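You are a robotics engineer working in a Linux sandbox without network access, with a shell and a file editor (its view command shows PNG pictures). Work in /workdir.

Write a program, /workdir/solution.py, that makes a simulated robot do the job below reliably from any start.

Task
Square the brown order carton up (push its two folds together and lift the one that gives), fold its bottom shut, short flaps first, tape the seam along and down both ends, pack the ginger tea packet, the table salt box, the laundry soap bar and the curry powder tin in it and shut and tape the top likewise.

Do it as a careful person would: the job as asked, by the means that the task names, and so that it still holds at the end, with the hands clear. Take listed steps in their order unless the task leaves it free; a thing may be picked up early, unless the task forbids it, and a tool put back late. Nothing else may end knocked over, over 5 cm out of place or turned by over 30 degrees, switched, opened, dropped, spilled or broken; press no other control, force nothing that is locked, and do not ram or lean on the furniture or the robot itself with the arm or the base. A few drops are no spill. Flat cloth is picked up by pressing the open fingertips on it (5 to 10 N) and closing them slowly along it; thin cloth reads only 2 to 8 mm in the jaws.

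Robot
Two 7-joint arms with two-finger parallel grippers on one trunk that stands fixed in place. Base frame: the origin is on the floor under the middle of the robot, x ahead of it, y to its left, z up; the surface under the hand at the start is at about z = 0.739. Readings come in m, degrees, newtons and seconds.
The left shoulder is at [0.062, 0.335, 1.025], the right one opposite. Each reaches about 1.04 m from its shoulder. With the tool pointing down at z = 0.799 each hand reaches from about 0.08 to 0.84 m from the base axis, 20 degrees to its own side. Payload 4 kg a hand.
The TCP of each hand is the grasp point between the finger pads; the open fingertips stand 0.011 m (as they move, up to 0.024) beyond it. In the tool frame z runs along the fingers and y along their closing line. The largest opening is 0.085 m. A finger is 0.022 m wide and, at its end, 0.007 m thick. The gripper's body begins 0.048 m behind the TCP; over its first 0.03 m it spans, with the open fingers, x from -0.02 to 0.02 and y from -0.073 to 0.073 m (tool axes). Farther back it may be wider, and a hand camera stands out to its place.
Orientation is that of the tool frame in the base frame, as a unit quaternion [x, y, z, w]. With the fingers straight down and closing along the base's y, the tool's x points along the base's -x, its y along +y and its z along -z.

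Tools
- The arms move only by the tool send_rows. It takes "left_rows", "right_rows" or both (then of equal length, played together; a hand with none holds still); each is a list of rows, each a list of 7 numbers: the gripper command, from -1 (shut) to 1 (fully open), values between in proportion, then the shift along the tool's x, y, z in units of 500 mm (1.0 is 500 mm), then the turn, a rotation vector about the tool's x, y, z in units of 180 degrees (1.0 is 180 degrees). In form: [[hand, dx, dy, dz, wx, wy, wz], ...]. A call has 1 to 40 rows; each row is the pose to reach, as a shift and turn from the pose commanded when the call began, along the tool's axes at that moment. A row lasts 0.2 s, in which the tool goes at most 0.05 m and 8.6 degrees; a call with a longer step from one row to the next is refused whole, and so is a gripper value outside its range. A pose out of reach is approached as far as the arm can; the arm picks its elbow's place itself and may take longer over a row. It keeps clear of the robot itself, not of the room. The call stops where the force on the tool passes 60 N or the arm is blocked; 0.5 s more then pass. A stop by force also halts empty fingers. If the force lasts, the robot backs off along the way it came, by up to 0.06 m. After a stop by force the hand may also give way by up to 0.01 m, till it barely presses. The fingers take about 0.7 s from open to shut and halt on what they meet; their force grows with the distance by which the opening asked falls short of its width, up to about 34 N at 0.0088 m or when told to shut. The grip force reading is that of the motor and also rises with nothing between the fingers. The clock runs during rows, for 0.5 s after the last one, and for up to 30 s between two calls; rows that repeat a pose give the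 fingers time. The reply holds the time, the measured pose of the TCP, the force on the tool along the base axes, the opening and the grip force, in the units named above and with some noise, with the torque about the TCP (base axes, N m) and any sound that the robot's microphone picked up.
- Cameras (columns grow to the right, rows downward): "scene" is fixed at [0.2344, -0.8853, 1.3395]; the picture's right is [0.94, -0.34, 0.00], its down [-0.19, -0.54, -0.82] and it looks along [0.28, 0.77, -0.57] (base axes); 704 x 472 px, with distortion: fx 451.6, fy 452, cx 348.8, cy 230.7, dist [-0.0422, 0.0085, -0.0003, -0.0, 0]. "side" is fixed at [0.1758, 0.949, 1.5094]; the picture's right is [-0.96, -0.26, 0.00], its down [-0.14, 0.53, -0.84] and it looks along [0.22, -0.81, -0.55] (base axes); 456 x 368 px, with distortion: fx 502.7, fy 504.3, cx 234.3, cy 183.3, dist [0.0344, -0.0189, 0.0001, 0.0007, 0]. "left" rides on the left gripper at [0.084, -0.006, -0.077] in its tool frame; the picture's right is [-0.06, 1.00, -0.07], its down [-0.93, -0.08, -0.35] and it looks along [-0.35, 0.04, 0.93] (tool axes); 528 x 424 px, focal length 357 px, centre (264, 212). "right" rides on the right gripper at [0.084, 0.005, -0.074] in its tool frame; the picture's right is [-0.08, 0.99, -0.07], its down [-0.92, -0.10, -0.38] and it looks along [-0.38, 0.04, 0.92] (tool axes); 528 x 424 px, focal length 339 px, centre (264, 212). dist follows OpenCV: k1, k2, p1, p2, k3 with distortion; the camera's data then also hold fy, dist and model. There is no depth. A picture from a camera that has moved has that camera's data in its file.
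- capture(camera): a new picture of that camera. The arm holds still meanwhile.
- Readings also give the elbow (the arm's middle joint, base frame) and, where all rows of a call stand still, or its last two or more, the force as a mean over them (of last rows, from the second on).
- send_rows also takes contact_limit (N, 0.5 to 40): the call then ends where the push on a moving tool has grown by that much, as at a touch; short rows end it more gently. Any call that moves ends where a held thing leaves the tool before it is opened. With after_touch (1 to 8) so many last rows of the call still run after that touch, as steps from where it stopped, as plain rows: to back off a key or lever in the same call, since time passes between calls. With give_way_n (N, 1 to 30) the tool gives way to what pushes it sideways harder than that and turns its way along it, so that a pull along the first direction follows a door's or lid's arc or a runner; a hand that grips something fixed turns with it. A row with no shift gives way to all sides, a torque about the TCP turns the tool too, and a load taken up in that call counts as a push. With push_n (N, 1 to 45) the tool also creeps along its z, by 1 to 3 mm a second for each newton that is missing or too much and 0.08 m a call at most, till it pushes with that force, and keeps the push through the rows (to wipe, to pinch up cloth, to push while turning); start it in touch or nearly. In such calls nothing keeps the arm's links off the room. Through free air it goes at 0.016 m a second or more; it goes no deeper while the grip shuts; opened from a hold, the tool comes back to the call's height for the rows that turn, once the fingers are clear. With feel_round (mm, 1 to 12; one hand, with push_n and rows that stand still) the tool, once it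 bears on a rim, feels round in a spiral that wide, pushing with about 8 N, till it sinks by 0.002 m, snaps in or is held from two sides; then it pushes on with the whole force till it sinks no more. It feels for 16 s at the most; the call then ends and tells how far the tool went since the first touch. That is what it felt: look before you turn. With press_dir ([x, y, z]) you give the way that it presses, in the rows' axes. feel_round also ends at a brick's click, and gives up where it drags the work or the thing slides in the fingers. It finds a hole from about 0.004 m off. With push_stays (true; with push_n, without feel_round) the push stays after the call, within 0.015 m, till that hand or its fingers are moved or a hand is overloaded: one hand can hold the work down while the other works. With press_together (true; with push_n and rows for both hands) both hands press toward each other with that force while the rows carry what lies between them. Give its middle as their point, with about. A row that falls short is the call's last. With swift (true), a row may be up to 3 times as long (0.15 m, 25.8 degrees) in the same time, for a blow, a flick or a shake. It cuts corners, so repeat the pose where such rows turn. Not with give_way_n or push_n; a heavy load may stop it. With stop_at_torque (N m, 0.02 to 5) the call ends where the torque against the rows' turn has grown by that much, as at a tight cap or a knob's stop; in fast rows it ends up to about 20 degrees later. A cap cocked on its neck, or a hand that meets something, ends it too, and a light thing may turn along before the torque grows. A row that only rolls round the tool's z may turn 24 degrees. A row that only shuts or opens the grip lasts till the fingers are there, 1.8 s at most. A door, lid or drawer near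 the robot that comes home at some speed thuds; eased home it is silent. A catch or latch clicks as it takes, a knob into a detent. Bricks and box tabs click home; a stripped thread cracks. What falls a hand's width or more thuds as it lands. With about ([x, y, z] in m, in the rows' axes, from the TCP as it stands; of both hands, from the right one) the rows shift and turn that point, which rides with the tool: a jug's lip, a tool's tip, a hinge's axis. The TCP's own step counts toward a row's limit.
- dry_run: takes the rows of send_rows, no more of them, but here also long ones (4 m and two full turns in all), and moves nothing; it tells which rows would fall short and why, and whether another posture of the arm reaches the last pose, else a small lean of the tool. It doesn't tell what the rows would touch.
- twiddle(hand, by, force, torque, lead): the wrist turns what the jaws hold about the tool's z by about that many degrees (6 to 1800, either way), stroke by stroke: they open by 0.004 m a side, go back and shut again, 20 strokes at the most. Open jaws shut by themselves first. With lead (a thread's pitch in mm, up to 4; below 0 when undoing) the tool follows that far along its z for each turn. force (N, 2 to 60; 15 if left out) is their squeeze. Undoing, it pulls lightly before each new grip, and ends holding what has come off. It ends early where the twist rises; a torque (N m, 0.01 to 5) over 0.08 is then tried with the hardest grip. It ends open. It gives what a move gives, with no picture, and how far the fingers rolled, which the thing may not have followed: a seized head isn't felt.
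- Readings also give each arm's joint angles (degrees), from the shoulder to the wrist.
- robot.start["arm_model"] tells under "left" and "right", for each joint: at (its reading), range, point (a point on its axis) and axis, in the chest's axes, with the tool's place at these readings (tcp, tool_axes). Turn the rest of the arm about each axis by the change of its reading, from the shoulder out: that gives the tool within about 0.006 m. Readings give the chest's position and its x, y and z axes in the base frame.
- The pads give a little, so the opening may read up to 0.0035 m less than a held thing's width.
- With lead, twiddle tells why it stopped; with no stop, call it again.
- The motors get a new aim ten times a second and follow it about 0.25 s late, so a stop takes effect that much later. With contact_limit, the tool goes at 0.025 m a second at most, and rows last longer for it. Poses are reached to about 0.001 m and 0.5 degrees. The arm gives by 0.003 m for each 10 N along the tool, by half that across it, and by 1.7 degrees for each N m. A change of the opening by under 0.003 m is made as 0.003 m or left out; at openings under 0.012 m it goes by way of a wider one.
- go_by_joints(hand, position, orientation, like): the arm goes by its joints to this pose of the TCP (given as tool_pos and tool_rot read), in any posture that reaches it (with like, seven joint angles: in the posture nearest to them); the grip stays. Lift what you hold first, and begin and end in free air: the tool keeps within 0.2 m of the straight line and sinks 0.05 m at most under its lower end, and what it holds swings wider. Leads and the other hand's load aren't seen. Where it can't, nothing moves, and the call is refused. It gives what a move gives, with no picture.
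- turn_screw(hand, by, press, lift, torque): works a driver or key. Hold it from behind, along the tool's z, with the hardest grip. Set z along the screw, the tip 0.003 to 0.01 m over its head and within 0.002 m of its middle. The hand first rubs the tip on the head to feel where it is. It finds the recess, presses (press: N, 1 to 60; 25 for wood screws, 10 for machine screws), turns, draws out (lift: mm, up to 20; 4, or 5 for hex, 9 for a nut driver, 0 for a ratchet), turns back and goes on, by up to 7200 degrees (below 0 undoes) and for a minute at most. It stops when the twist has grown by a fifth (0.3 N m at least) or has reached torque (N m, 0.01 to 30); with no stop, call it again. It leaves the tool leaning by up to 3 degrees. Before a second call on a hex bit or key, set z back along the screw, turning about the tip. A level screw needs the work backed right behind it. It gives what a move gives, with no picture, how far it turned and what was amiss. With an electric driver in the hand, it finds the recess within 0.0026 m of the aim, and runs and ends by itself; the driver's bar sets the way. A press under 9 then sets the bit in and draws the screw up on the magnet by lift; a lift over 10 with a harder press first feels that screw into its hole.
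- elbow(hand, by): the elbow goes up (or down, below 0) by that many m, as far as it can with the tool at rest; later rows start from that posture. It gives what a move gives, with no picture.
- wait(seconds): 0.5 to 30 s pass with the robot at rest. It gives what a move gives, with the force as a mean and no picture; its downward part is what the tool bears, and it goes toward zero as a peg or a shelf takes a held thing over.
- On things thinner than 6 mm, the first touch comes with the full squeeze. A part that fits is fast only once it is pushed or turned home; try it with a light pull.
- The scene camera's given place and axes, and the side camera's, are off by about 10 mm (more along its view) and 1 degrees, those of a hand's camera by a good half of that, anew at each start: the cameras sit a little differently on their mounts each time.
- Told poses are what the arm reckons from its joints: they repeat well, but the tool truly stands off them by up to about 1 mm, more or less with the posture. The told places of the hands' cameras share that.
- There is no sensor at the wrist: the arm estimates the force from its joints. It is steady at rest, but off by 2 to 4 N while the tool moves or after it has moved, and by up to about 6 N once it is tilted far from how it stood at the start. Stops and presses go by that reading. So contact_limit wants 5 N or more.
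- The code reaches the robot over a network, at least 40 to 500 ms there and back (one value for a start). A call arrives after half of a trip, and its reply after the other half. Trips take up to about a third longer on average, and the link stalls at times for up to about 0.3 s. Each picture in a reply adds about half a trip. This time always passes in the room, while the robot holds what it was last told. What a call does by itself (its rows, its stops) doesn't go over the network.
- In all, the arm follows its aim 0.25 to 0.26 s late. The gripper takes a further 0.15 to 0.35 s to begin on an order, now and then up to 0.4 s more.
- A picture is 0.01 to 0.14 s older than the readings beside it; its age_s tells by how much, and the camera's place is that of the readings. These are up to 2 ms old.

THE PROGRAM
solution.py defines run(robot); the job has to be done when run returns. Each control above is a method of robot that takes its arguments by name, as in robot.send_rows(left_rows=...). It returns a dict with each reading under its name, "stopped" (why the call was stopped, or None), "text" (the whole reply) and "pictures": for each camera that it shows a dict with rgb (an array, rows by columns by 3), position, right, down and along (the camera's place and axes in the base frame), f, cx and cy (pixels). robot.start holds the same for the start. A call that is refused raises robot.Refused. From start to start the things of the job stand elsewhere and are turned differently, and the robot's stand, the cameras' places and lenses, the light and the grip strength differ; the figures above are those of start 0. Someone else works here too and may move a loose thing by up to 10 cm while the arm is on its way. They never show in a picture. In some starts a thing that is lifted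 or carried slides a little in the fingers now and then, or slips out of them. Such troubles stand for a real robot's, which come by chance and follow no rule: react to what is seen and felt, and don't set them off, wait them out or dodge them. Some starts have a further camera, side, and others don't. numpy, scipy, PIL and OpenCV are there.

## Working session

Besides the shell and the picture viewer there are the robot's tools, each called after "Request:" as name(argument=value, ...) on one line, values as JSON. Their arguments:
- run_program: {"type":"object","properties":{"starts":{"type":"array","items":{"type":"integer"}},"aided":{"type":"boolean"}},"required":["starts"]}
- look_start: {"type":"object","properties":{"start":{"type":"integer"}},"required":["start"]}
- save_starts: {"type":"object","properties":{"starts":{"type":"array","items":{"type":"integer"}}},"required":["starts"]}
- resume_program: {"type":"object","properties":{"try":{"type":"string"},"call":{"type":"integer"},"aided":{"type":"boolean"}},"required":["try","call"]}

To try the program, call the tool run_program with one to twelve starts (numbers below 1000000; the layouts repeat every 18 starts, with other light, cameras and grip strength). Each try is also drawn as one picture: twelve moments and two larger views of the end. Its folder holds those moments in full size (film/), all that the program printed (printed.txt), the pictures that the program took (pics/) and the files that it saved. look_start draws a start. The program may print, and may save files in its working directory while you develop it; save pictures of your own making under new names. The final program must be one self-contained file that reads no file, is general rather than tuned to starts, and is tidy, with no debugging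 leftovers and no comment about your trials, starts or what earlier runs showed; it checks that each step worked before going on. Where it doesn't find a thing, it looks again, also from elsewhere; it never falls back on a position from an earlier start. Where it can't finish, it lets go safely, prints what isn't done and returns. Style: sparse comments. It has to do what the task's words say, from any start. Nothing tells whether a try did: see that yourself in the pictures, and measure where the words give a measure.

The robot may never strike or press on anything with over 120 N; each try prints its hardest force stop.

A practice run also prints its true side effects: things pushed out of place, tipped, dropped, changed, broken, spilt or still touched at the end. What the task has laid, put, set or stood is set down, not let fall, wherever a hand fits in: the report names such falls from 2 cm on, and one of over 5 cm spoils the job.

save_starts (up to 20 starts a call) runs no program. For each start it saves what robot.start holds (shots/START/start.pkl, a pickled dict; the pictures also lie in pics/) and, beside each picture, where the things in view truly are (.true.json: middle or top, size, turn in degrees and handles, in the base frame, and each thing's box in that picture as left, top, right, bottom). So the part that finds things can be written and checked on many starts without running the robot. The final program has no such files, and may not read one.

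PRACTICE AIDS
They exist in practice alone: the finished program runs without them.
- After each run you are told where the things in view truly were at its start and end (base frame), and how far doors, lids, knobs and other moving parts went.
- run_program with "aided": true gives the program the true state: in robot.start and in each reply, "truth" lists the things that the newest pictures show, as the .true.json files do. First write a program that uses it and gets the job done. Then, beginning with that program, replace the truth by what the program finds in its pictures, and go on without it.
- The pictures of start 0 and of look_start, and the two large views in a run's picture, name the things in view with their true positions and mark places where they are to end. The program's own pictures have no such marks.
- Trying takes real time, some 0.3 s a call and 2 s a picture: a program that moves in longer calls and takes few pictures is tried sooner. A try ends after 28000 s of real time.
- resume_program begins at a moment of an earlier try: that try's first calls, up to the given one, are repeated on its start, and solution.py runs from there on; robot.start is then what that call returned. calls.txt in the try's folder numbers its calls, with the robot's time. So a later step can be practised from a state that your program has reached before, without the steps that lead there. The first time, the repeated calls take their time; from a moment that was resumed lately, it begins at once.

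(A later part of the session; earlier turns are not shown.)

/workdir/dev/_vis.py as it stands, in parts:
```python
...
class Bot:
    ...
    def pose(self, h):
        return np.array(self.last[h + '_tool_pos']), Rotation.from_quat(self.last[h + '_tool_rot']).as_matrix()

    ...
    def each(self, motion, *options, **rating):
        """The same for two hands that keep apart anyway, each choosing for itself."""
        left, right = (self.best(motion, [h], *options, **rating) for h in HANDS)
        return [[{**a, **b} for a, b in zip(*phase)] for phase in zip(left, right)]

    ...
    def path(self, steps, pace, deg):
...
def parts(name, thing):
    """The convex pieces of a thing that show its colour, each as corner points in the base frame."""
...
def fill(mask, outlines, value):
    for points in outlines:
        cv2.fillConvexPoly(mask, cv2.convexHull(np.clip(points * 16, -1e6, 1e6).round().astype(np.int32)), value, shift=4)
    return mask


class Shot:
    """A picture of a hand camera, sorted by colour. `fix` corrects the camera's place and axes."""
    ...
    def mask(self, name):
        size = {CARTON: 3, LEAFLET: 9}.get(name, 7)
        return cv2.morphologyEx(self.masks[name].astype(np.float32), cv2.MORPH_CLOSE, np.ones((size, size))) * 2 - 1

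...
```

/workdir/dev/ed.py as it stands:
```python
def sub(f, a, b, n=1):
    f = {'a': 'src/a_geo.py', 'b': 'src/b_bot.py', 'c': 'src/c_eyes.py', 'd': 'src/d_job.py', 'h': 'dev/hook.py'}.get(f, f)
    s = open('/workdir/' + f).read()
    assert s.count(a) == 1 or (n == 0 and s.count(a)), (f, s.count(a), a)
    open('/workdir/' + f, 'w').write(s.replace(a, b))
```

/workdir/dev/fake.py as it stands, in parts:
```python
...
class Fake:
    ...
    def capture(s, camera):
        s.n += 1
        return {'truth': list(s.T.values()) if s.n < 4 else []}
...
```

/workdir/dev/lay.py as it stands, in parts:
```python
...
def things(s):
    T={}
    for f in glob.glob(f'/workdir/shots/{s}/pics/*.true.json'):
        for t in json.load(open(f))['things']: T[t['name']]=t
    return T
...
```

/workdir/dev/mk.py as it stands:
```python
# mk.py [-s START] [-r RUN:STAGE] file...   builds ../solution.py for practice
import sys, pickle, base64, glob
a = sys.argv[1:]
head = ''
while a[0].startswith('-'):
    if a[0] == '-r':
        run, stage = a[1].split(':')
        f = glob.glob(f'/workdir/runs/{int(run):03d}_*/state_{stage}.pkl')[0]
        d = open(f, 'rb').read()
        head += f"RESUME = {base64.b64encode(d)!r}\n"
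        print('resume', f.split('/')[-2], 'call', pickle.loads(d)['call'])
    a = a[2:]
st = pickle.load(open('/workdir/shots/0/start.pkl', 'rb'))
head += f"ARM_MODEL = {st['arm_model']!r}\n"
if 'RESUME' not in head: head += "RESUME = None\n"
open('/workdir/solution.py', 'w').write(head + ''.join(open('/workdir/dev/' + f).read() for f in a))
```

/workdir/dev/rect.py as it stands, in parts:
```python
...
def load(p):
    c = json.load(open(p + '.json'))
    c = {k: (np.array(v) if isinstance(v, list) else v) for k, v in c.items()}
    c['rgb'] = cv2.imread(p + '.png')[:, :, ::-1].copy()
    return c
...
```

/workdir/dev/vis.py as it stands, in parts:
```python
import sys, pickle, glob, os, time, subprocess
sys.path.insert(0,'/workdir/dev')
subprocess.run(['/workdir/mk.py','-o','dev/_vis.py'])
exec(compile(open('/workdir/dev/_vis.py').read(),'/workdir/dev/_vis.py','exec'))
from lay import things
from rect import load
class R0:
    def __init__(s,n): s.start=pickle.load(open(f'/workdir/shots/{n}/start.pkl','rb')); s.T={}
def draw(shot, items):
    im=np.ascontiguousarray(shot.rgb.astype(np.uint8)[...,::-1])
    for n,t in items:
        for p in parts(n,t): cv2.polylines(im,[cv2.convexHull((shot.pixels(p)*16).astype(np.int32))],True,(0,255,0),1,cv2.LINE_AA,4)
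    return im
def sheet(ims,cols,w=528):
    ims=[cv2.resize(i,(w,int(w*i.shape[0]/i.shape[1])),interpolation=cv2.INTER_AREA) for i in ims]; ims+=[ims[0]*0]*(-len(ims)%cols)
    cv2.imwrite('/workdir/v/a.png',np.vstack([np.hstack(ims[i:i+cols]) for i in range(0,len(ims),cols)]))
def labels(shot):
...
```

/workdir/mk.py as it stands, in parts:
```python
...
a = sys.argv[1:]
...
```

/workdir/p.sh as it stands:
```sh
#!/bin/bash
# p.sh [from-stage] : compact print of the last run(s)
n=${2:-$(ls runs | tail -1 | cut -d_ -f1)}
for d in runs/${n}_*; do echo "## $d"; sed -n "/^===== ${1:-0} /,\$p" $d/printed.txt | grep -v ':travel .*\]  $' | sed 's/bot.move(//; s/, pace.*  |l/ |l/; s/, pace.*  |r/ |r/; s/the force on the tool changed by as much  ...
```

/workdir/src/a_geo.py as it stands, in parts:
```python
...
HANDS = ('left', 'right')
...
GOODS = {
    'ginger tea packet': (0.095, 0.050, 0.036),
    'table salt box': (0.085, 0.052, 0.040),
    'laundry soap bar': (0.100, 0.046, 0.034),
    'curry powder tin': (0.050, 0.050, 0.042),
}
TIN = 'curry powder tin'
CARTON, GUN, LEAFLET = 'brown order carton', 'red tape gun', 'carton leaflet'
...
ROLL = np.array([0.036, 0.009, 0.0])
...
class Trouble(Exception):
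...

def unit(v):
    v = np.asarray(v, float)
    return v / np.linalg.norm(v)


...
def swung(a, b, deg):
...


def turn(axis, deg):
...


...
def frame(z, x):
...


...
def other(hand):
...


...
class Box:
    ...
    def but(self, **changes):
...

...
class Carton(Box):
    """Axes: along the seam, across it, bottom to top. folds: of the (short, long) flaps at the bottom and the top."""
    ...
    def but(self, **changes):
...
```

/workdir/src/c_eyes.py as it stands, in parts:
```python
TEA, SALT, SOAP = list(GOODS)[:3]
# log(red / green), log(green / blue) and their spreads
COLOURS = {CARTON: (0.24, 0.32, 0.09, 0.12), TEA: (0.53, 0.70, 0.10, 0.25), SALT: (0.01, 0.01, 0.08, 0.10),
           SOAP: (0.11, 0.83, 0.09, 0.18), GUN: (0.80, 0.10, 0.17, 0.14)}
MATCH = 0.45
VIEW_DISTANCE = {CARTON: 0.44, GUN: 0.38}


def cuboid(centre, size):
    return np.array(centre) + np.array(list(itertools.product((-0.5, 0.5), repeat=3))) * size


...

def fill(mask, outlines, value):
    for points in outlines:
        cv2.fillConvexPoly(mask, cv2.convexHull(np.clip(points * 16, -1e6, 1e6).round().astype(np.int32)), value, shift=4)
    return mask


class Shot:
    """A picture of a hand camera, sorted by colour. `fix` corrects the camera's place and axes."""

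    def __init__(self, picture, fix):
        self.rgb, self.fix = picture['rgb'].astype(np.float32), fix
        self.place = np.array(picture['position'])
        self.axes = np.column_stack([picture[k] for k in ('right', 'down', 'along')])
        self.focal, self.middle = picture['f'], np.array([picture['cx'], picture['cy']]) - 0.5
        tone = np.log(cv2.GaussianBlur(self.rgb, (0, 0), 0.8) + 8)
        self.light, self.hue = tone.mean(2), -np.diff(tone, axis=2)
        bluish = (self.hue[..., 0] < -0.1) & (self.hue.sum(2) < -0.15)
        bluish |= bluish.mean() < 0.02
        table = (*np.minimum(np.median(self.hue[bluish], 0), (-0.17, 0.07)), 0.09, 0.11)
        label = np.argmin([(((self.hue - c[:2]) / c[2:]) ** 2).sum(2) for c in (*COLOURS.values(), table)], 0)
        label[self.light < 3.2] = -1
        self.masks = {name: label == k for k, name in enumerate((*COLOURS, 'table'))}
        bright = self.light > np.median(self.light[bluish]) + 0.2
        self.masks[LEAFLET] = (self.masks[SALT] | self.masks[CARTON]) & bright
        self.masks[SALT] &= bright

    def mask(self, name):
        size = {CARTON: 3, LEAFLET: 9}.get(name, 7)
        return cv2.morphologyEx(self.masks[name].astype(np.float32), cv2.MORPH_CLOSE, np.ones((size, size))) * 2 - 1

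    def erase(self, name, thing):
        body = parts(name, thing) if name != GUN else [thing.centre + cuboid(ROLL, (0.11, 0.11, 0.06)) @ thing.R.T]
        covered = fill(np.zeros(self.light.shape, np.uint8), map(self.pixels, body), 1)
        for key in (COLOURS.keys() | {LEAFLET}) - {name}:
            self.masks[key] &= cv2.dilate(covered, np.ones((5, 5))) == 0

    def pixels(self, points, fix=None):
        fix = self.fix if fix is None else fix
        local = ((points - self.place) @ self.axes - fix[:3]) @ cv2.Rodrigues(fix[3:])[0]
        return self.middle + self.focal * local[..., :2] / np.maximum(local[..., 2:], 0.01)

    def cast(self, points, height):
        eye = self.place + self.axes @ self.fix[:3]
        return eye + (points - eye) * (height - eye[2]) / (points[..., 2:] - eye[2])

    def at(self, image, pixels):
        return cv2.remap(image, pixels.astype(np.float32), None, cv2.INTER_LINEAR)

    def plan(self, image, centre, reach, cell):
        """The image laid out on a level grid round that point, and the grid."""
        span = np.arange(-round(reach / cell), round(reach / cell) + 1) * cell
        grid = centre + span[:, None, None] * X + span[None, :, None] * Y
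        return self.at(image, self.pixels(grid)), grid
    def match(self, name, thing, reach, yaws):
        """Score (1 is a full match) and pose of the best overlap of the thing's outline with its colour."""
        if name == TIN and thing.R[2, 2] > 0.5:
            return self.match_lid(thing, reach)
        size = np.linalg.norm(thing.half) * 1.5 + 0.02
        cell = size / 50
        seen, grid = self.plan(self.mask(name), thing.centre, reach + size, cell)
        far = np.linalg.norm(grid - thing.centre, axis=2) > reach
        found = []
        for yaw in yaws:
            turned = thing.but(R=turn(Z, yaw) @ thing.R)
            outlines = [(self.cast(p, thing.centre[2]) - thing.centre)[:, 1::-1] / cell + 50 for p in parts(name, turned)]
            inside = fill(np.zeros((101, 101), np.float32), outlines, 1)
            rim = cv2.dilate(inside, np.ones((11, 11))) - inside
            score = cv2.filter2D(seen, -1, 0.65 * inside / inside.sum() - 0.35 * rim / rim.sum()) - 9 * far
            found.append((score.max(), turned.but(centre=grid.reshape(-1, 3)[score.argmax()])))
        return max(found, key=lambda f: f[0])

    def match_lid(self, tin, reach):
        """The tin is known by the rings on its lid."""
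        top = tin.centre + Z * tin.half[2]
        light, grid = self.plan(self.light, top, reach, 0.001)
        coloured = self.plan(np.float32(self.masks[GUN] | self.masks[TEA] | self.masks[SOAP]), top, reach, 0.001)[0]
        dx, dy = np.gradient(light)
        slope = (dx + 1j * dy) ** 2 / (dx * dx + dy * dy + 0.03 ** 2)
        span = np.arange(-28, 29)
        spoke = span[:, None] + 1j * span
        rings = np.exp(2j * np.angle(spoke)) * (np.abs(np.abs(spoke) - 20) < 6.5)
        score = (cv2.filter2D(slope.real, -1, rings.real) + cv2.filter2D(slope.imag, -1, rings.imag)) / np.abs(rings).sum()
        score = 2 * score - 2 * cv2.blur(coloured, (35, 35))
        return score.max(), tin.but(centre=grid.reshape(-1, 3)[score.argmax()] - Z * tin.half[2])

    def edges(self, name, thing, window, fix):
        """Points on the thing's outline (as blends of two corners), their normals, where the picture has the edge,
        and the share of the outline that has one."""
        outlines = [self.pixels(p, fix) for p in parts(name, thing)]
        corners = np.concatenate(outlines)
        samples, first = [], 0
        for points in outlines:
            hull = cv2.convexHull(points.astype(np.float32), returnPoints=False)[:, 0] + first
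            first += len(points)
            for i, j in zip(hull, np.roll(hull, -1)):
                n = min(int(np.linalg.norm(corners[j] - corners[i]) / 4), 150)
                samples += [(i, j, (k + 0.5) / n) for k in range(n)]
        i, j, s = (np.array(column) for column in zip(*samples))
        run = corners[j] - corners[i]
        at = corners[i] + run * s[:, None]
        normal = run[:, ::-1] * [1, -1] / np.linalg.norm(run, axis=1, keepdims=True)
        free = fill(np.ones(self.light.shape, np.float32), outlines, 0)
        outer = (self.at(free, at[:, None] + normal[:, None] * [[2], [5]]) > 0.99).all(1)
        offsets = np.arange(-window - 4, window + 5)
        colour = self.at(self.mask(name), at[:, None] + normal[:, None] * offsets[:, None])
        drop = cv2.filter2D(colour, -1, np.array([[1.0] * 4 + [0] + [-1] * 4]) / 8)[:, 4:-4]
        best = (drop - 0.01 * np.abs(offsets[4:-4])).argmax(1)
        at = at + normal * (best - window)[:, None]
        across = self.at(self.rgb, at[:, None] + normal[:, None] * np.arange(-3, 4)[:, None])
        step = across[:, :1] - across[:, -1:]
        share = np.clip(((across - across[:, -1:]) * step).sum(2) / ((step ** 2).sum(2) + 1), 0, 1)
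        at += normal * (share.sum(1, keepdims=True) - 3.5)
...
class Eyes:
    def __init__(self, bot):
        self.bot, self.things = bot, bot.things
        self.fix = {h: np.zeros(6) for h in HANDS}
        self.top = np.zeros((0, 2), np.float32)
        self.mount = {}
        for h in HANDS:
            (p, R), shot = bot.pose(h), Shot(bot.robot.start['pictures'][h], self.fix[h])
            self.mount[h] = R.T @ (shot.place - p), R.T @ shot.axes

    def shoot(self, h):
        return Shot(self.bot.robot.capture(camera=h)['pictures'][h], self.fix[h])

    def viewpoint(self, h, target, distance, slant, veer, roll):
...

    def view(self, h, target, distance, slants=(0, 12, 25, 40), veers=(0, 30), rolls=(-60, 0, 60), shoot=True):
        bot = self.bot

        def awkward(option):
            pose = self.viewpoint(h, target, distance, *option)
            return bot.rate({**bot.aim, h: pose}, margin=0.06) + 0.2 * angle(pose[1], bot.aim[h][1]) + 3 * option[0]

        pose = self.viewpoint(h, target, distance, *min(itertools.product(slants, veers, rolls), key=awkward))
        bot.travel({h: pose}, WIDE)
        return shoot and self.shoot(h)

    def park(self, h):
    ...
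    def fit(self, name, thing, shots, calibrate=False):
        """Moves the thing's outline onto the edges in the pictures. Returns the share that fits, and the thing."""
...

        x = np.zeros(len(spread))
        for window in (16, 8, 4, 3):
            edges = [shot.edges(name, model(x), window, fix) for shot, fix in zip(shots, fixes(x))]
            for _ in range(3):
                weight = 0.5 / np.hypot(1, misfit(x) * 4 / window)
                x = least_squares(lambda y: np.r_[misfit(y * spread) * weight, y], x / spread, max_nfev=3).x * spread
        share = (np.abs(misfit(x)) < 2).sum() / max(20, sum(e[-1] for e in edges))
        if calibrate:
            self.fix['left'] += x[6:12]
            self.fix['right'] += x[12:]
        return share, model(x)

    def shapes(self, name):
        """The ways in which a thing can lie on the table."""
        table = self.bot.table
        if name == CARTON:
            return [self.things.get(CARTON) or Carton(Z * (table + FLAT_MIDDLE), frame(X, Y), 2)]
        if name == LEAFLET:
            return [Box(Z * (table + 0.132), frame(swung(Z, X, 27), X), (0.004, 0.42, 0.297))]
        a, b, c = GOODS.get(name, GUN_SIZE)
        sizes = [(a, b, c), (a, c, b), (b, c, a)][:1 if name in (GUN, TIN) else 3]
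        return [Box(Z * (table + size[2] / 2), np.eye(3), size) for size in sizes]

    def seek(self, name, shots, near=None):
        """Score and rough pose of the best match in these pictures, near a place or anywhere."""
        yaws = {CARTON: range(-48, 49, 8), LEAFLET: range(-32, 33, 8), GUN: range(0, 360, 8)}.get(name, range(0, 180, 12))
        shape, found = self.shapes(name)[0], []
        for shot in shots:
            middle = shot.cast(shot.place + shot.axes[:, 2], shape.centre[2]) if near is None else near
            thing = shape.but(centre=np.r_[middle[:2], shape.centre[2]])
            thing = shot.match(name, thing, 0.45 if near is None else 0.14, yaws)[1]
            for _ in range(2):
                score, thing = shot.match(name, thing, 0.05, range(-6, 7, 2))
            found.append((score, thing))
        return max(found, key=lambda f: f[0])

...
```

View /workdir/v/a.png

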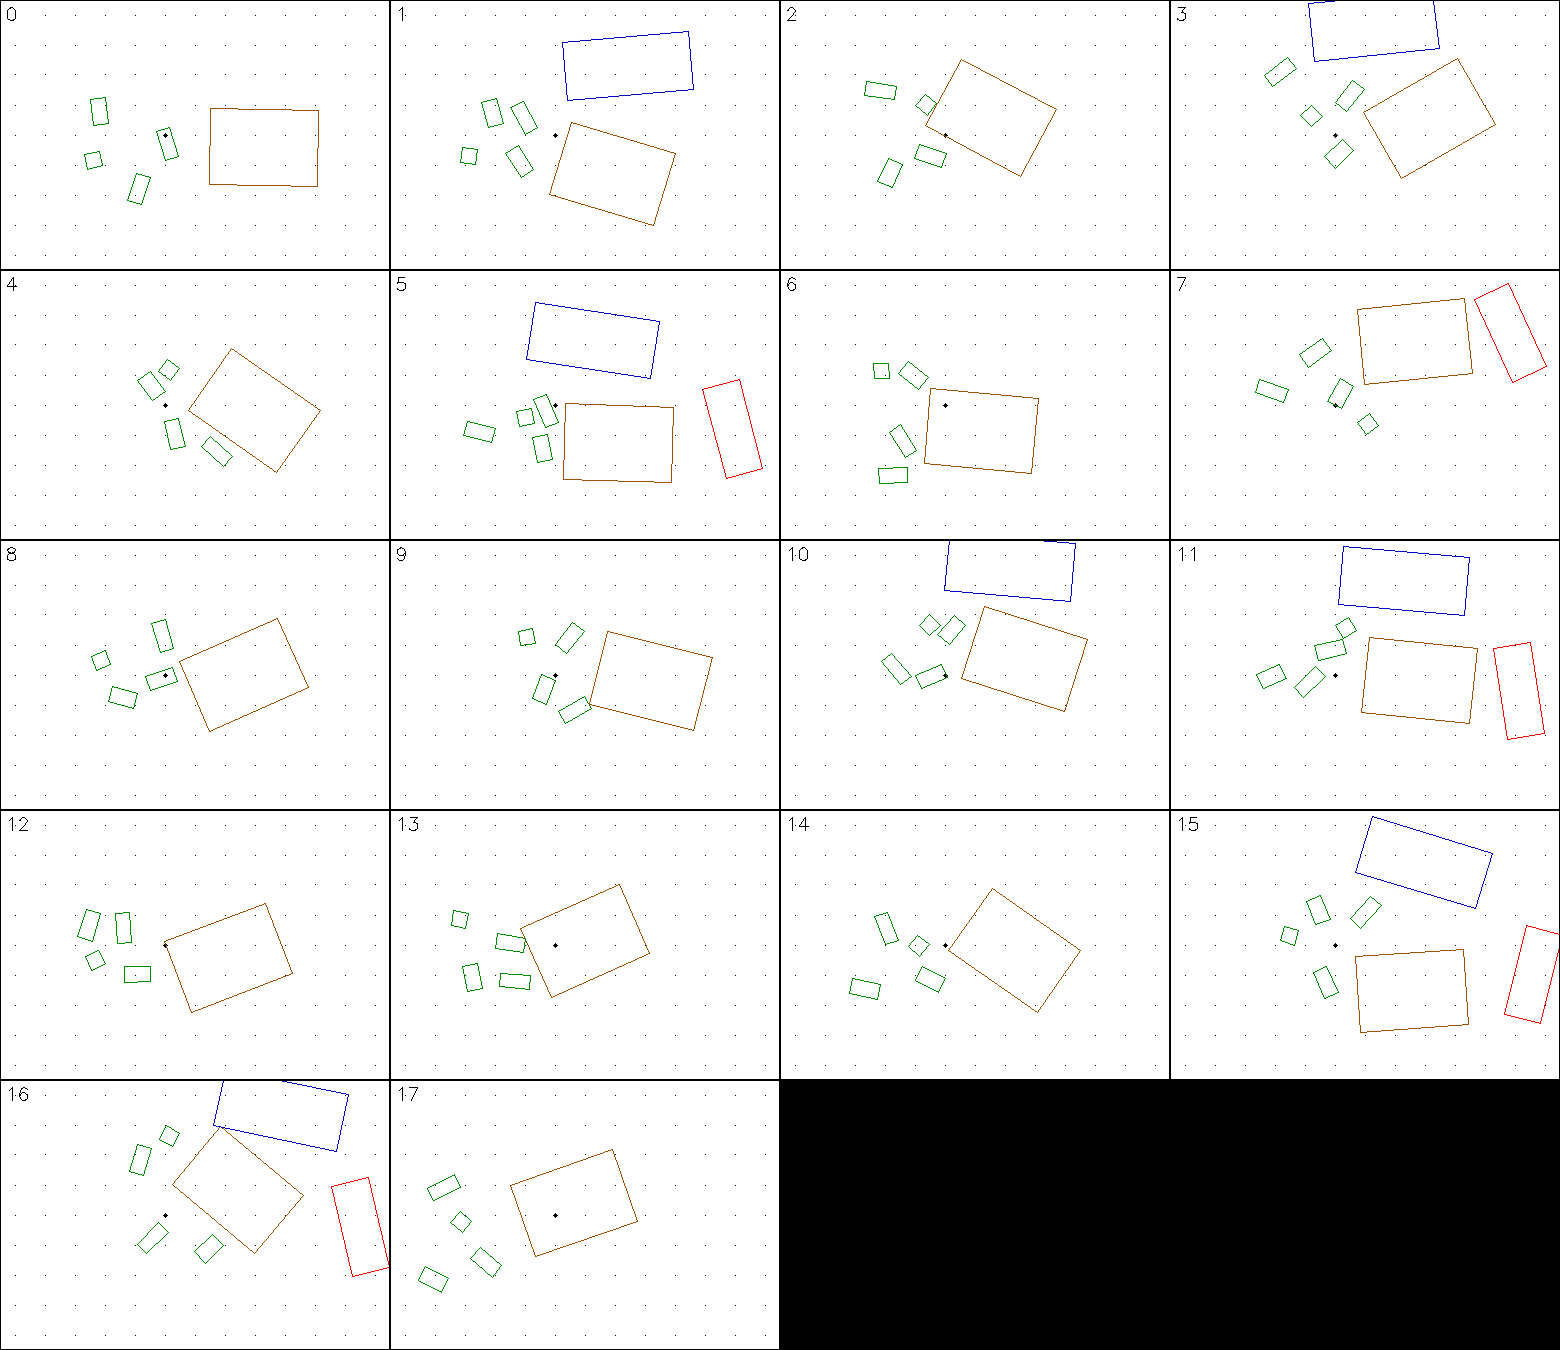

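```bash
cd /workdir && ls keep/028_start17 keep/028_start17/* | head -40; cat > /tmp/v3.py <<'E'
exec(open('/workdir/dev/vis.py').read())
fs=sorted(glob.glob('/workdir/keep/028_start17/**/shot_*.pkl',recursive=True))
ims=[]
for f in fs[:2]+fs[2:3]:
    h,T,p=pickle.load(open(f,'rb')); s=Shot(p,np.zeros(6))
    ims+= [draw(s,[]), labels(s), np.uint8(np.dstack([s.mask(LEAFLET)>0]*3))*255]
sheet(ims,3,440)
E
python3 /tmp/v3.py; python3 - <<'E'
import sys; sys.path.insert(0,'/workdir/dev')
from lay import things
import os,collections
c=collections.Counter()
for s in os.listdir('/workdir/shots'):
    for n,t in things(s).items():
        if 'carton' not in n and 'size' in t: c[n,tuple(t['size'])]+=1
print(c)
E
```

```text
keep/028_start17/calls.txt
keep/028_start17/film.png
keep/028_start17/printed.txt
keep/028_start17/shot_003.pkl
keep/028_start17/shot_004.pkl
keep/028_start17/shot_012.pkl
keep/028_start17/shot_014.pkl
keep/028_start17/shot_017.pkl
keep/028_start17/shot_019.pkl
keep/028_start17/shot_021.pkl
keep/028_start17/shot_022.pkl
keep/028_start17/shot_025.pkl
keep/028_start17/shot_026.pkl
keep/028_start17/solution.py
keep/028_start17/state_0_0.pkl
keep/028_start17/state_1_22.pkl
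keep/028_start17/state_2_22.pkl

keep/028_start17:
calls.txt
film
film.png
pics
printed.txt
shot_003.pkl
shot_004.pkl
shot_012.pkl
shot_014.pkl
shot_017.pkl
shot_019.pkl
shot_021.pkl
shot_022.pkl
shot_025.pkl
shot_026.pkl
solution.py
state_0_0.pkl
state_1_22.pkl
state_2_22.pkl

keep/028_start17/film:
Counter({('ginger tea packet', (0.095, 0.05, 0.036)): 30, ('table salt box', (0.085, 0.052, 0.04)): 30, ('laundry soap bar', (0.1, 0.046, 0.034)): 30, ('curry powder tin', (0.05, 0.05, 0.042)): 30, ('red tape gun', (0.307, 0.125, 0.058)): 9})
```

View /workdir/v/a.png

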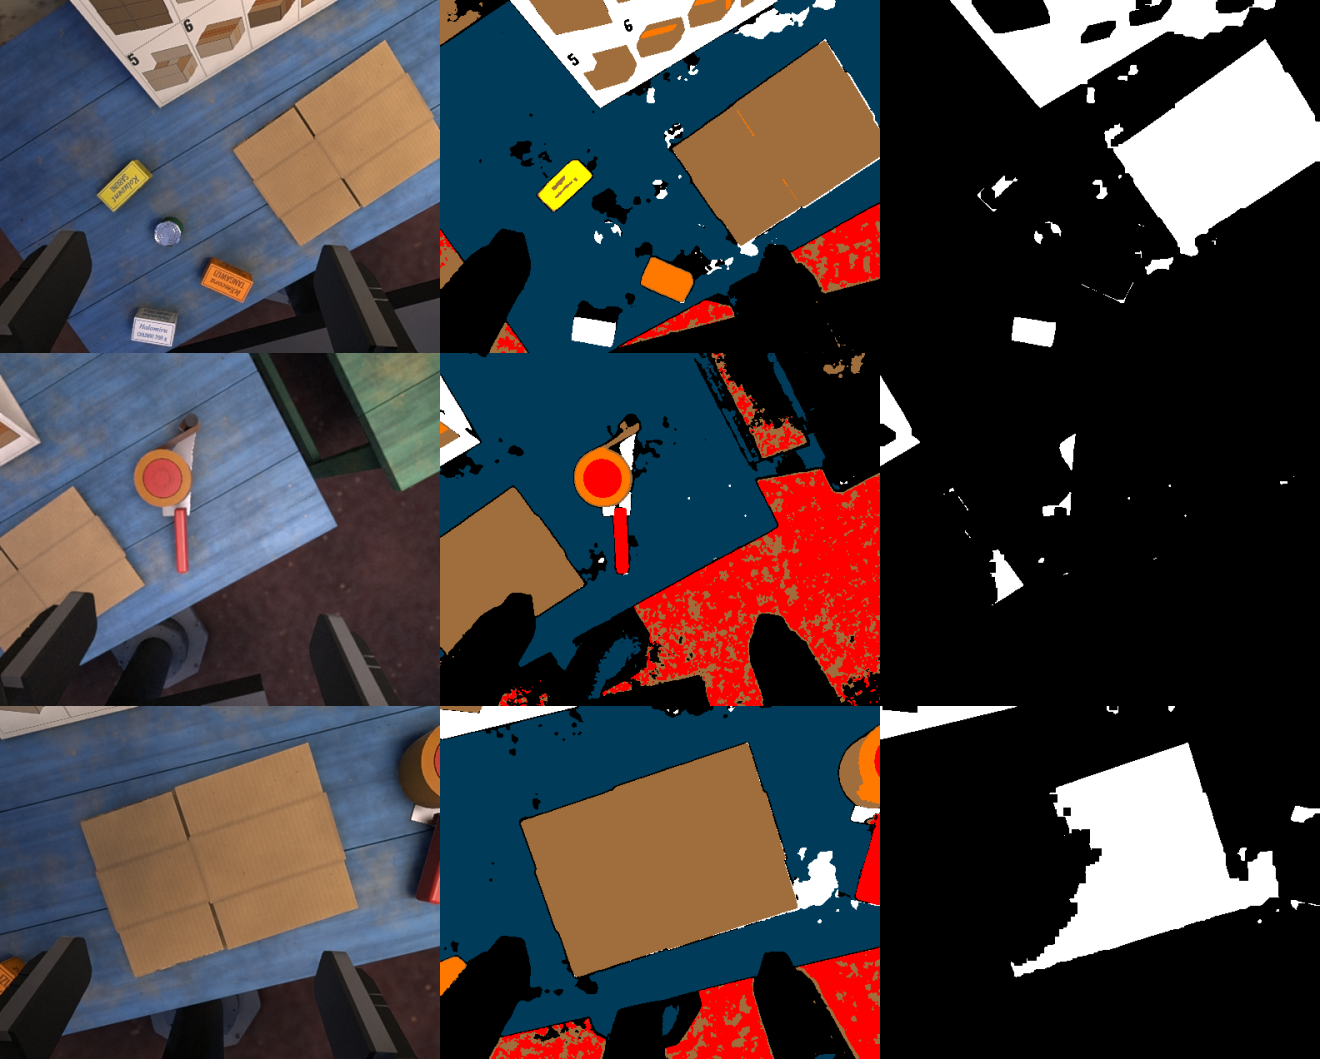

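```bash
cd /workdir && cat > /tmp/v4.py <<'E'
exec(open('/workdir/dev/vis.py').read())
import collections
D=collections.defaultdict(list)
for n in os.listdir('/workdir/shots'):
    r=R0(n); T=things(n)
    t=T[CARTON]; u=-turn(Z,t['yaw'])[:,0]
    O={CARTON:Carton(np.array(t['centre'])-u*0.0765+[0,0,0.004],frame(np.cross(u,Z),u),2)}
    for g in GOODS: O[g]=Box(np.array(T[g]['centre'])+Z*GOODS[g][2]/2,turn(Z,T[g]['yaw']),np.array(GOODS[g])*[0.7,0.6,0.01])
    for h in HANDS:
        s=Shot(r.start['pictures'][h],np.zeros(6)); H={}
        for k,o in O.items():
            m=(fill(np.zeros(s.light.shape,np.uint8),map(s.pixels,parts(k,o)),1)>0)&(s.light>4.2)
            if m.sum()>(5000 if k==CARTON else 700): H[k]=np.r_[np.median(s.hue[m],0),np.median(s.light[m])]
        H['table']=np.r_[np.median(s.hue[s.masks['table']],0),np.median(s.light[s.masks['table']])]
        if LEAFLET in T:
            t=T[LEAFLET]; b=turn(Z,t['yaw'])[:,0]; b=np.cross(Z,b); b*=np.sign(b[0])
            o=Box(np.array(t['centre'])-b*0.03,frame(swung(Z,b,27),b),(0.004,0.38,0.26))
            m=(fill(np.zeros(s.light.shape,np.uint8),map(s.pixels,parts('x',o)),1)>0)
            if m.sum()>3000:
                m&=s.light>np.percentile(s.light[m],40); H[LEAFLET]=np.r_[np.median(s.hue[m],0),np.median(s.light[m])]
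        for k in H:
            D[k,'raw'].append(H[k]); D[k,'-table'].append(H[k]-H['table'])
            if CARTON in H: D[k,'-carton'].append(H[k]-H[CARTON]); D[k,'-both'].append(H[k]-(H[CARTON]+H['table'])/2)
np.set_printoptions(precision=2)
for k in sorted(D): a=np.array(D[k]); print(k[0][:9],k[1],len(a),a.mean(0),a.std(0),a.min(0) if k[1]!='-both' else '',a.max(0) if k[1]=='raw' else '')
E
python3 /tmp/v4.py
```

```text
Traceback (most recent call last):
  File "/tmp/v4.py", line 6, in <module>
    t=T[CARTON]; u=-turn(Z,t['yaw'])[:,0]
      ~^^^^^^^^
KeyError: 'brown order carton'
```

```bash
cd /workdir && sed -i 's/    r=R0(n); T=things(n)/    r=R0(n); T=things(n)\n    if CARTON not in T: continue/' /tmp/v4.py && python3 /tmp/v4.py
```

```text
brown ord -both 50 [0.25 0.2  0.19] [0.04 0.04 0.07]  
brown ord -carton 50 [0. 0. 0.] [0. 0. 0.] [0. 0. 0.] 
brown ord -table 50 [0.49 0.39 0.38] [0.08 0.07 0.14] [0.34 0.26 0.04] 
brown ord raw 50 [0.23 0.32 4.72] [0.06 0.06 0.12] [0.08 0.16 4.5 ] [0.37 0.49 5.01]
carton le -both 19 [ 0.07 -0.03  0.21] [0.04 0.06 0.23]  
carton le -carton 19 [-0.17 -0.22  0.01] [0.03 0.05 0.23] [-0.21 -0.31 -0.69] 
carton le -table 21 [0.32 0.18 0.4 ] [0.08 0.08 0.25] [ 0.18  0.05 -0.11] 
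carton le raw 21 [0.04 0.08 4.76] [0.05 0.06 0.25] [-0.08 -0.08  4.06] [0.14 0.19 5.1 ]
curry pow -both 14 [-0.   -0.15  0.24] [0.08 0.14 0.37]  
curry pow -carton 14 [-0.27 -0.36  0.03] [0.1  0.13 0.33] [-0.44 -0.54 -0.67] 
curry pow -table 21 [0.25 0.07 0.53] [0.08 0.17 0.38] [ 0.09 -0.19 -0.35] 
curry pow raw 21 [-0.04 -0.05  4.84] [0.11 0.12 0.35] [-0.25 -0.23  4.29] [0.15 0.16 5.48]
ginger te -both 21 [0.55 0.57 0.04] [0.06 0.19 0.13]  
ginger te -carton 21 [ 0.3   0.37 -0.19] [0.04 0.19 0.15] [ 0.22  0.12 -0.47] 
ginger te -table 25 [0.8  0.75 0.28] [0.09 0.21 0.15] [ 0.59  0.42 -0.01] 
ginger te raw 25 [0.54 0.66 4.52] [0.07 0.21 0.14] [0.38 0.34 4.31] [0.68 1.22 4.78]
laundry s -both 26 [0.13 0.54 0.27] [0.04 0.07 0.13]  
laundry s -carton 26 [-0.13  0.34  0.04] [0.03 0.07 0.13] [-0.18  0.2  -0.21] 
laundry s -table 33 [0.38 0.75 0.5 ] [0.07 0.11 0.15] [0.23 0.56 0.12] 
laundry s raw 33 [0.11 0.65 4.76] [0.06 0.09 0.17] [-0.04  0.45  4.4 ] [0.25 0.81 5.15]
table -both 50 [-0.25 -0.2  -0.19] [0.04 0.04 0.07]  
table -carton 50 [-0.49 -0.39 -0.38] [0.08 0.07 0.14] [-0.68 -0.56 -0.76] 
table -table 58 [0. 0. 0.] [0. 0. 0.] [0. 0. 0.] 
table raw 58 [-0.26 -0.09  4.33] [0.07 0.1  0.16] [-0.45 -0.39  3.93] [-0.14  0.06  4.72]
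table sal -both 25 [ 0.03 -0.11  0.63] [0.04 0.06 0.16]  
table sal -carton 25 [-0.22 -0.32  0.42] [0.04 0.05 0.16] [-0.34 -0.47  0.08] 
table sal -table 31 [0.29 0.1  0.85] [0.07 0.08 0.18] [ 0.16 -0.01  0.4 ] 
table sal raw 31 [ 0.01 -0.01  5.14] [0.05 0.06 0.16] [-0.14 -0.17  4.84] [0.14 0.1  5.47]
```

```bash
cd /workdir && cp -r src keep/src_ctx3 && python3 - <<'E'
exec(open('dev/ed.py').read())
s=open('src/c_eyes.py').read()
a=s.index("# log(red"); b=s.index("def cuboid")
s=s[:a]+'''# log(red / green), log(green / blue) and their spreads
COLOURS = {CARTON: (0.23, 0.32, 0.09, 0.12), TEA: (0.53, 0.70, 0.10, 0.25), SALT: (0.02, 0.03, 0.08, 0.10),
           SOAP: (0.10, 0.75, 0.09, 0.18), GUN: (0.80, 0.10, 0.17, 0.14)}
HINT, MATCH = 0.3, 0.5
VIEW_DISTANCE = {CARTON: 0.44, GUN: 0.38, LEAFLET: 0.5}
LOOKOUTS = [('left', 0.45, 0.15), ('right', 0.5, -0.35), ('left', 0.7, 0.2), ('right', 0.75, -0.25),
            ('right', 0.6, -0.65), ('left', 0.35, 0.4)]


'''+s[b:]
a=s.index("class Shot"); b=s.index("    def pixels")
s=s[:a]+'''class Shot:
    """A picture of a hand camera, sorted by colour. `fix` corrects the camera's place and axes, `tint` its colours."""

    def __init__(self, picture, fix, tint):
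        self.rgb, self.fix = picture['rgb'].astype(np.float32), fix
        self.place = np.array(picture['position'])
        self.axes = np.column_stack([picture[k] for k in ('right', 'down', 'along')])
        self.focal, self.middle = picture['f'], np.array([picture['cx'], picture['cy']]) - 0.5
        tone = np.log(cv2.GaussianBlur(self.rgb, (0, 0), 0.8) + 8)
        self.light, self.hue = tone.mean(2), -np.diff(tone, axis=2) - tint
        bluish = (self.hue[..., 0] < -0.1) & (self.hue.sum(2) < -0.15)
        bluish |= bluish.mean() < 0.02
        table = (*np.minimum(np.median(self.hue[bluish], 0), (-0.17, 0.07)), 0.09, 0.11)
        label = np.argmin([(((self.hue - c[:2]) / c[2:]) ** 2).sum(2) for c in (*COLOURS.values(), table)], 0)
        label[self.light < 3.2] = -1
        masks = self.masks = {name: label == k for k, name in enumerate((*COLOURS, 'table'))}
        brighter = self.light - np.median(self.light[bluish])
        masks[TIN] = ~(masks[GUN] | masks[TEA] | masks[SOAP])
        masks[LEAFLET] = masks[SALT] & (brighter > -0.1)
        masks[SALT] &= brighter > 0.2

    def mask(self, name):
        size = {CARTON: 3, LEAFLET: 35}.get(name, 7)
        return cv2.morphologyEx(self.masks[name].astype(np.float32), cv2.MORPH_CLOSE, np.ones((size, size))) * 2 - 1

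    def tint(self):
        """How far the brown card in the picture is off its colour."""
        off, tint = self.hue[self.light > 4.3] - COLOURS[CARTON][:2], np.zeros(2)
        for window in (0.17, 0.1, 0.06):
            card = off[np.abs(off - tint).max(1) < window]
            if len(card) > 0.03 * self.light.size:
                tint = np.median(card, 0)
        return tint

    def erase(self, name, pieces):
        covered = fill(np.zeros(self.light.shape, np.uint8), map(self.pixels, pieces), 1)
        self.masks[name] &= cv2.dilate(covered, np.ones((5, 5))) == 0

'''+s[b:]
a=s.index("    def seek(")
s=s[:a]+'''    def seek(self, name, shape, shots, near=None):
        """Score and rough pose of the best match in these pictures, near a place or anywhere."""
        yaws = {CARTON: range(-48, 49, 8), LEAFLET: range(-32, 33, 8), GUN: range(0, 360, 8)}.get(name, range(0, 180, 12))
        found = []
        for shot in shots:
            middle = shot.cast(shot.place + shot.axes[:, 2], shape.centre[2]) if near is None else near
            thing = shape.but(centre=np.r_[middle[:2], shape.centre[2]])
            thing = shot.match(name, thing, 0.45 if near is None else 0.14, yaws)[1]
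            for _ in range(2):
                score, thing = shot.match(name, thing, 0.05, range(-6, 7, 2))
            found.append((score, thing))
        return likeliest(found)

    def hide_others(self, name, shots):
        for shot, big in itertools.product(shots, (CARTON, GUN, LEAFLET)):
            if big in self.things and name not in (big, CARTON):
                thing = self.things[big]
                roll = [thing.centre + cuboid(ROLL, (0.11, 0.11, 0.06)) @ thing.R.T]
                shot.erase(name, roll if big == GUN else parts(big, thing))

    def locate(self, name, shapes, shots, near):
        found = [self.seek(name, shape, shots, near) for shape in shapes]
        return likeliest(self.fit(name, thing, shots) if score > HINT and name != TIN else (score, thing)
                         for score, thing in found)

    def hints(self, name, shots):
        self.hide_others(name, shots)
        for _ in range(3):
            score, thing = self.seek(name, self.shapes(name)[0], shots)
            if score < HINT:
                return
            if self.to_edge([thing.centre])[0] > 0:
                yield thing.centre
            for shot in shots:
                shot.erase(name, parts(name, thing))

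    def leads(self, name):
        """Places where the thing may be: where it was, then what can be seen from other places over the table."""
        if name in self.things:
            yield self.things[name].centre
        elif name == LEAFLET:
            yield self.things[CARTON].centre + [0.33, 0, 0.13]
        else:
            yield from self.hints(name, self.overview)
        for h, x, y in LOOKOUTS:
            self.park(other(h))
            self.view(h, np.array([x, y, self.bot.table]), 0.58)
            self.chart([self.shoot(h)])
            yield from self.hints(name, self.overview)

    def find(self, name, hands=HANDS):
        """Looks at a thing from near by, and follows it if it is not where it was."""
        slants = (35, 45) if name == LEAFLET else (25, 35) if len(hands) == 2 else (0, 12, 25, 40)
        for lead in self.leads(name):
            for _ in range(3):
                for h in hands:
                    self.view(h, lead, VIEW_DISTANCE.get(name, 0.25), slants)
                shots = [self.shoot(h) for h in hands]
                self.hide_others(name, shots)
                score, thing = self.locate(name, self.shapes(name), shots, lead)
                settled = np.linalg.norm((thing.centre - lead)[:2]) < 0.04
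                if score > MATCH and settled:
                    self.things[name] = thing
                    return thing
                if score < HINT or settled:
                    break
                lead = thing.centre
        raise Trouble(f'the {name} is not to be seen')

    def confirm(self, name, hands):
        """Checks, from where the hands are now, that nobody has moved the thing since it was found."""
        known, shots = self.things[name], [self.shoot(h) for h in hands]
        score, thing = self.seek(name, known, shots, known.centre) if name == TIN else self.fit(name, known, shots)
        require(score > HINT and np.linalg.norm(thing.centre - known.centre) < 0.008, f'the {name} has moved')

    def to_edge(self, points):
        return np.array([cv2.pointPolygonTest(self.top, (float(p[0]), float(p[1])), True) for p in points])

    def chart(self, shots):
        """Adds what these pictures show of the table top. Returns places on it, and how much is bare round each."""
        self.overview, seen = shots, 0
        for shot in shots:
            mask, grid = shot.plan(np.float32(shot.masks['table']), np.array([0.6, -0.15, self.bot.table]), 0.8, 0.005)
            seen = np.maximum(seen, mask)
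        seen = cv2.morphologyEx(np.uint8(cv2.blur(seen, (3, 3)) > 0.5), cv2.MORPH_OPEN, np.ones((7, 7)))
        require(seen.any(), 'the table is not to be seen')
        top = max(cv2.findContours(seen, cv2.RETR_EXTERNAL, cv2.CHAIN_APPROX_SIMPLE)[0], key=cv2.contourArea)[:, 0]
        self.top = cv2.convexHull(np.r_[self.top, np.float32(grid[top[:, 1], top[:, 0], :2])])[:, 0]

    def look_round(self):
        for h in HANDS:
            self.park(h)
        self.chart([self.shoot(h, balance=CARTON not in self.things) for h in HANDS])

    def calibrate(self):
        """Sees the flat carton with each camera turned two ways, which tells how the cameras sit on the hands."""
        flat, shots = self.things[CARTON], []
        for h in HANDS:
            self.park(other(h))
            for roll in (-70, 70):
                self.view(h, flat.centre, 0.44, rolls=(roll,))
                shots.append(self.shoot(h, balance=True))
        share, _ = self.fit(CARTON, self.seek(CARTON, flat, shots, flat.centre)[1], shots, calibrate=True)
        require(share > MATCH, 'the views of the carton do not agree')
'''
open('src/c_eyes.py','w').write(s)
sub('c','''def fill(mask''','''def likeliest(found):
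    return max(found, key=lambda pair: pair[0])


def fill(mask''')
sub('c',"        return max(found, key=lambda f: f[0])\n\n    def match_lid","        return likeliest(found)\n\n    def match_lid")
sub('c',"        coloured = self.plan(np.float32(self.masks[GUN] | self.masks[TEA] | self.masks[SOAP]), top, reach, 0.001)[0]\n","        coloured = 1 - self.plan(np.float32(self.masks[TIN]), top, reach, 0.001)[0]\n")
sub('c','''        outer = (self.at(free, at[:, None] + normal[:, None] * [[2], [5]]) > 0.99).all(1)
''','''        plain = np.float32(self.masks['table'] | (self.mask(name) > 0))
        outer = ((self.at(free, at[:, None] + normal[:, None] * [[2], [5]]) > 0.99)
                 & (self.at(plain, at[:, None] + normal[:, None] * [[-5], [5]]) > 0.5).any(1, keepdims=True)).all(1)
''')
sub('c',"        and the share of the outline that has one.","        and how many points of the outline are in plain view.")
sub('c','''        self.top = np.zeros((0, 2), np.float32)
        self.mount = {}
        for h in HANDS:
            (p, R), shot = bot.pose(h), Shot(bot.robot.start['pictures'][h], self.fix[h])
''','''        self.tint = {h: np.zeros(2) for h in HANDS}
        self.top = np.zeros((0, 2), np.float32)
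        self.overview, self.otherwise, self.mount = [], [], {}
        for h in HANDS:
            (p, R), shot = bot.pose(h), Shot(bot.robot.start['pictures'][h], self.fix[h], self.tint[h])
''')
sub('c','''    def shoot(self, h):
        return Shot(self.bot.robot.capture(camera=h)['pictures'][h], self.fix[h])
''','''    def shoot(self, h, balance=False):
        picture = self.bot.robot.capture(camera=h)['pictures'][h]
        if balance:
            self.tint[h] = Shot(picture, self.fix[h], 0).tint()
        return Shot(picture, self.fix[h], self.tint[h])
''')
sub('c',"slants=(0, 12, 25, 40), veers=(0, 30), rolls=(-60, 0, 60), shoot=True):\n        bot = self.bot\n","slants=(0, 12, 25, 40), rolls=(-60, 0, 60)):\n        bot, veers = self.bot, (20, 45) if min(slants) else (0, 30)\n")
sub('c',"        return shoot and self.shoot(h)\n","")
sub('c',"        if calibrate:\n            self.fix","        if calibrate and share > MATCH:\n            self.fix")
sub('c',"frame(X, Y), 2)]\n","frame(X, Y), 2), *self.otherwise]\n")
sub('c','''"""Adds what these pictures show of the table top. Returns places on it, and how much is bare round each."""''','''"""Adds what these pictures show to the outline of the table top."""''')
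sub('a','''def unit(v):''','''def require(condition, problem):
    if not condition:
        raise Trouble(problem)


def unit(v):''')
E
```

```text
(no output)
```

```bash
cd /workdir && W=130 ./p.sh 9 037 | grep -i 'transfer:' | head -22
```

```text
228 548s transfer:taking |r F[ 0  0 -2] gap66 g0  
230 550s transfer:bot.grip(**{h: width - 0.003})   |r F[ 0  0 -2] gap49 g10  
232 552s transfer:taking[0] |r F[-1 -1 -1] gap49 g11  
235 560s transfer:raised(putting[1], 0.01),   |r F[ 1 -1 -1] gap49 g11  
237 562s transfer:putting[1] |r F[ 1 -1 -2] gap49 g10  
239 564s transfer:bot.grip(**{h: width + 0.007})   |r F[ 1 -1 -1] gap57 g0  
241 568s transfer:putting[0] |r F[-1 -1 -2] gap57 g0  
248 583s transfer:taking |l F[ 0  0 -1] gap68 g0  
250 586s transfer:bot.grip(**{h: width - 0.003})   |l F[0 0 0] gap52 g11  
252 588s transfer:taking[0] |l F[ 1  1 -2] gap52 g12  
256 598s transfer:raised(putting[1], 0.01),   |l F[ 2  0 -1] gap52 g12  
258 600s transfer:putting[1] |l F[0 0 0] gap52 g11  
260 602s transfer:bot.grip(**{h: width + 0.007})   |l F[0 0 0] gap59 g0 d[-1 -1 -1]  
262 606s transfer:putting[0] |l F[ 1  1 -1] gap59 g0  
268 616s transfer:taking |l F[0 2 1] gap62 g0  
270 618s transfer:bot.grip(**{h: width - 0.003})   |l F[0 2 2] gap46 g20  
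272 620s transfer:taking[0] |l F[ 0  0 -1] gap46 g19  
275 628s transfer:raised(putting[1], 0.01),   |l F[-1  2 -2] gap46 g19  
277 630s transfer:putting[1] |l F[ 0  1 -1] gap46 g20  
279 632s transfer:bot.grip(**{h: width + 0.007})   |l F[0 1 0] gap54 g0 d[0 0 1]  
281 636s transfer:putting[0] |l F[ 1  1 -1] gap54 g0  
288 648s transfer:taking |l F[0 1 1] gap66 g0  
```

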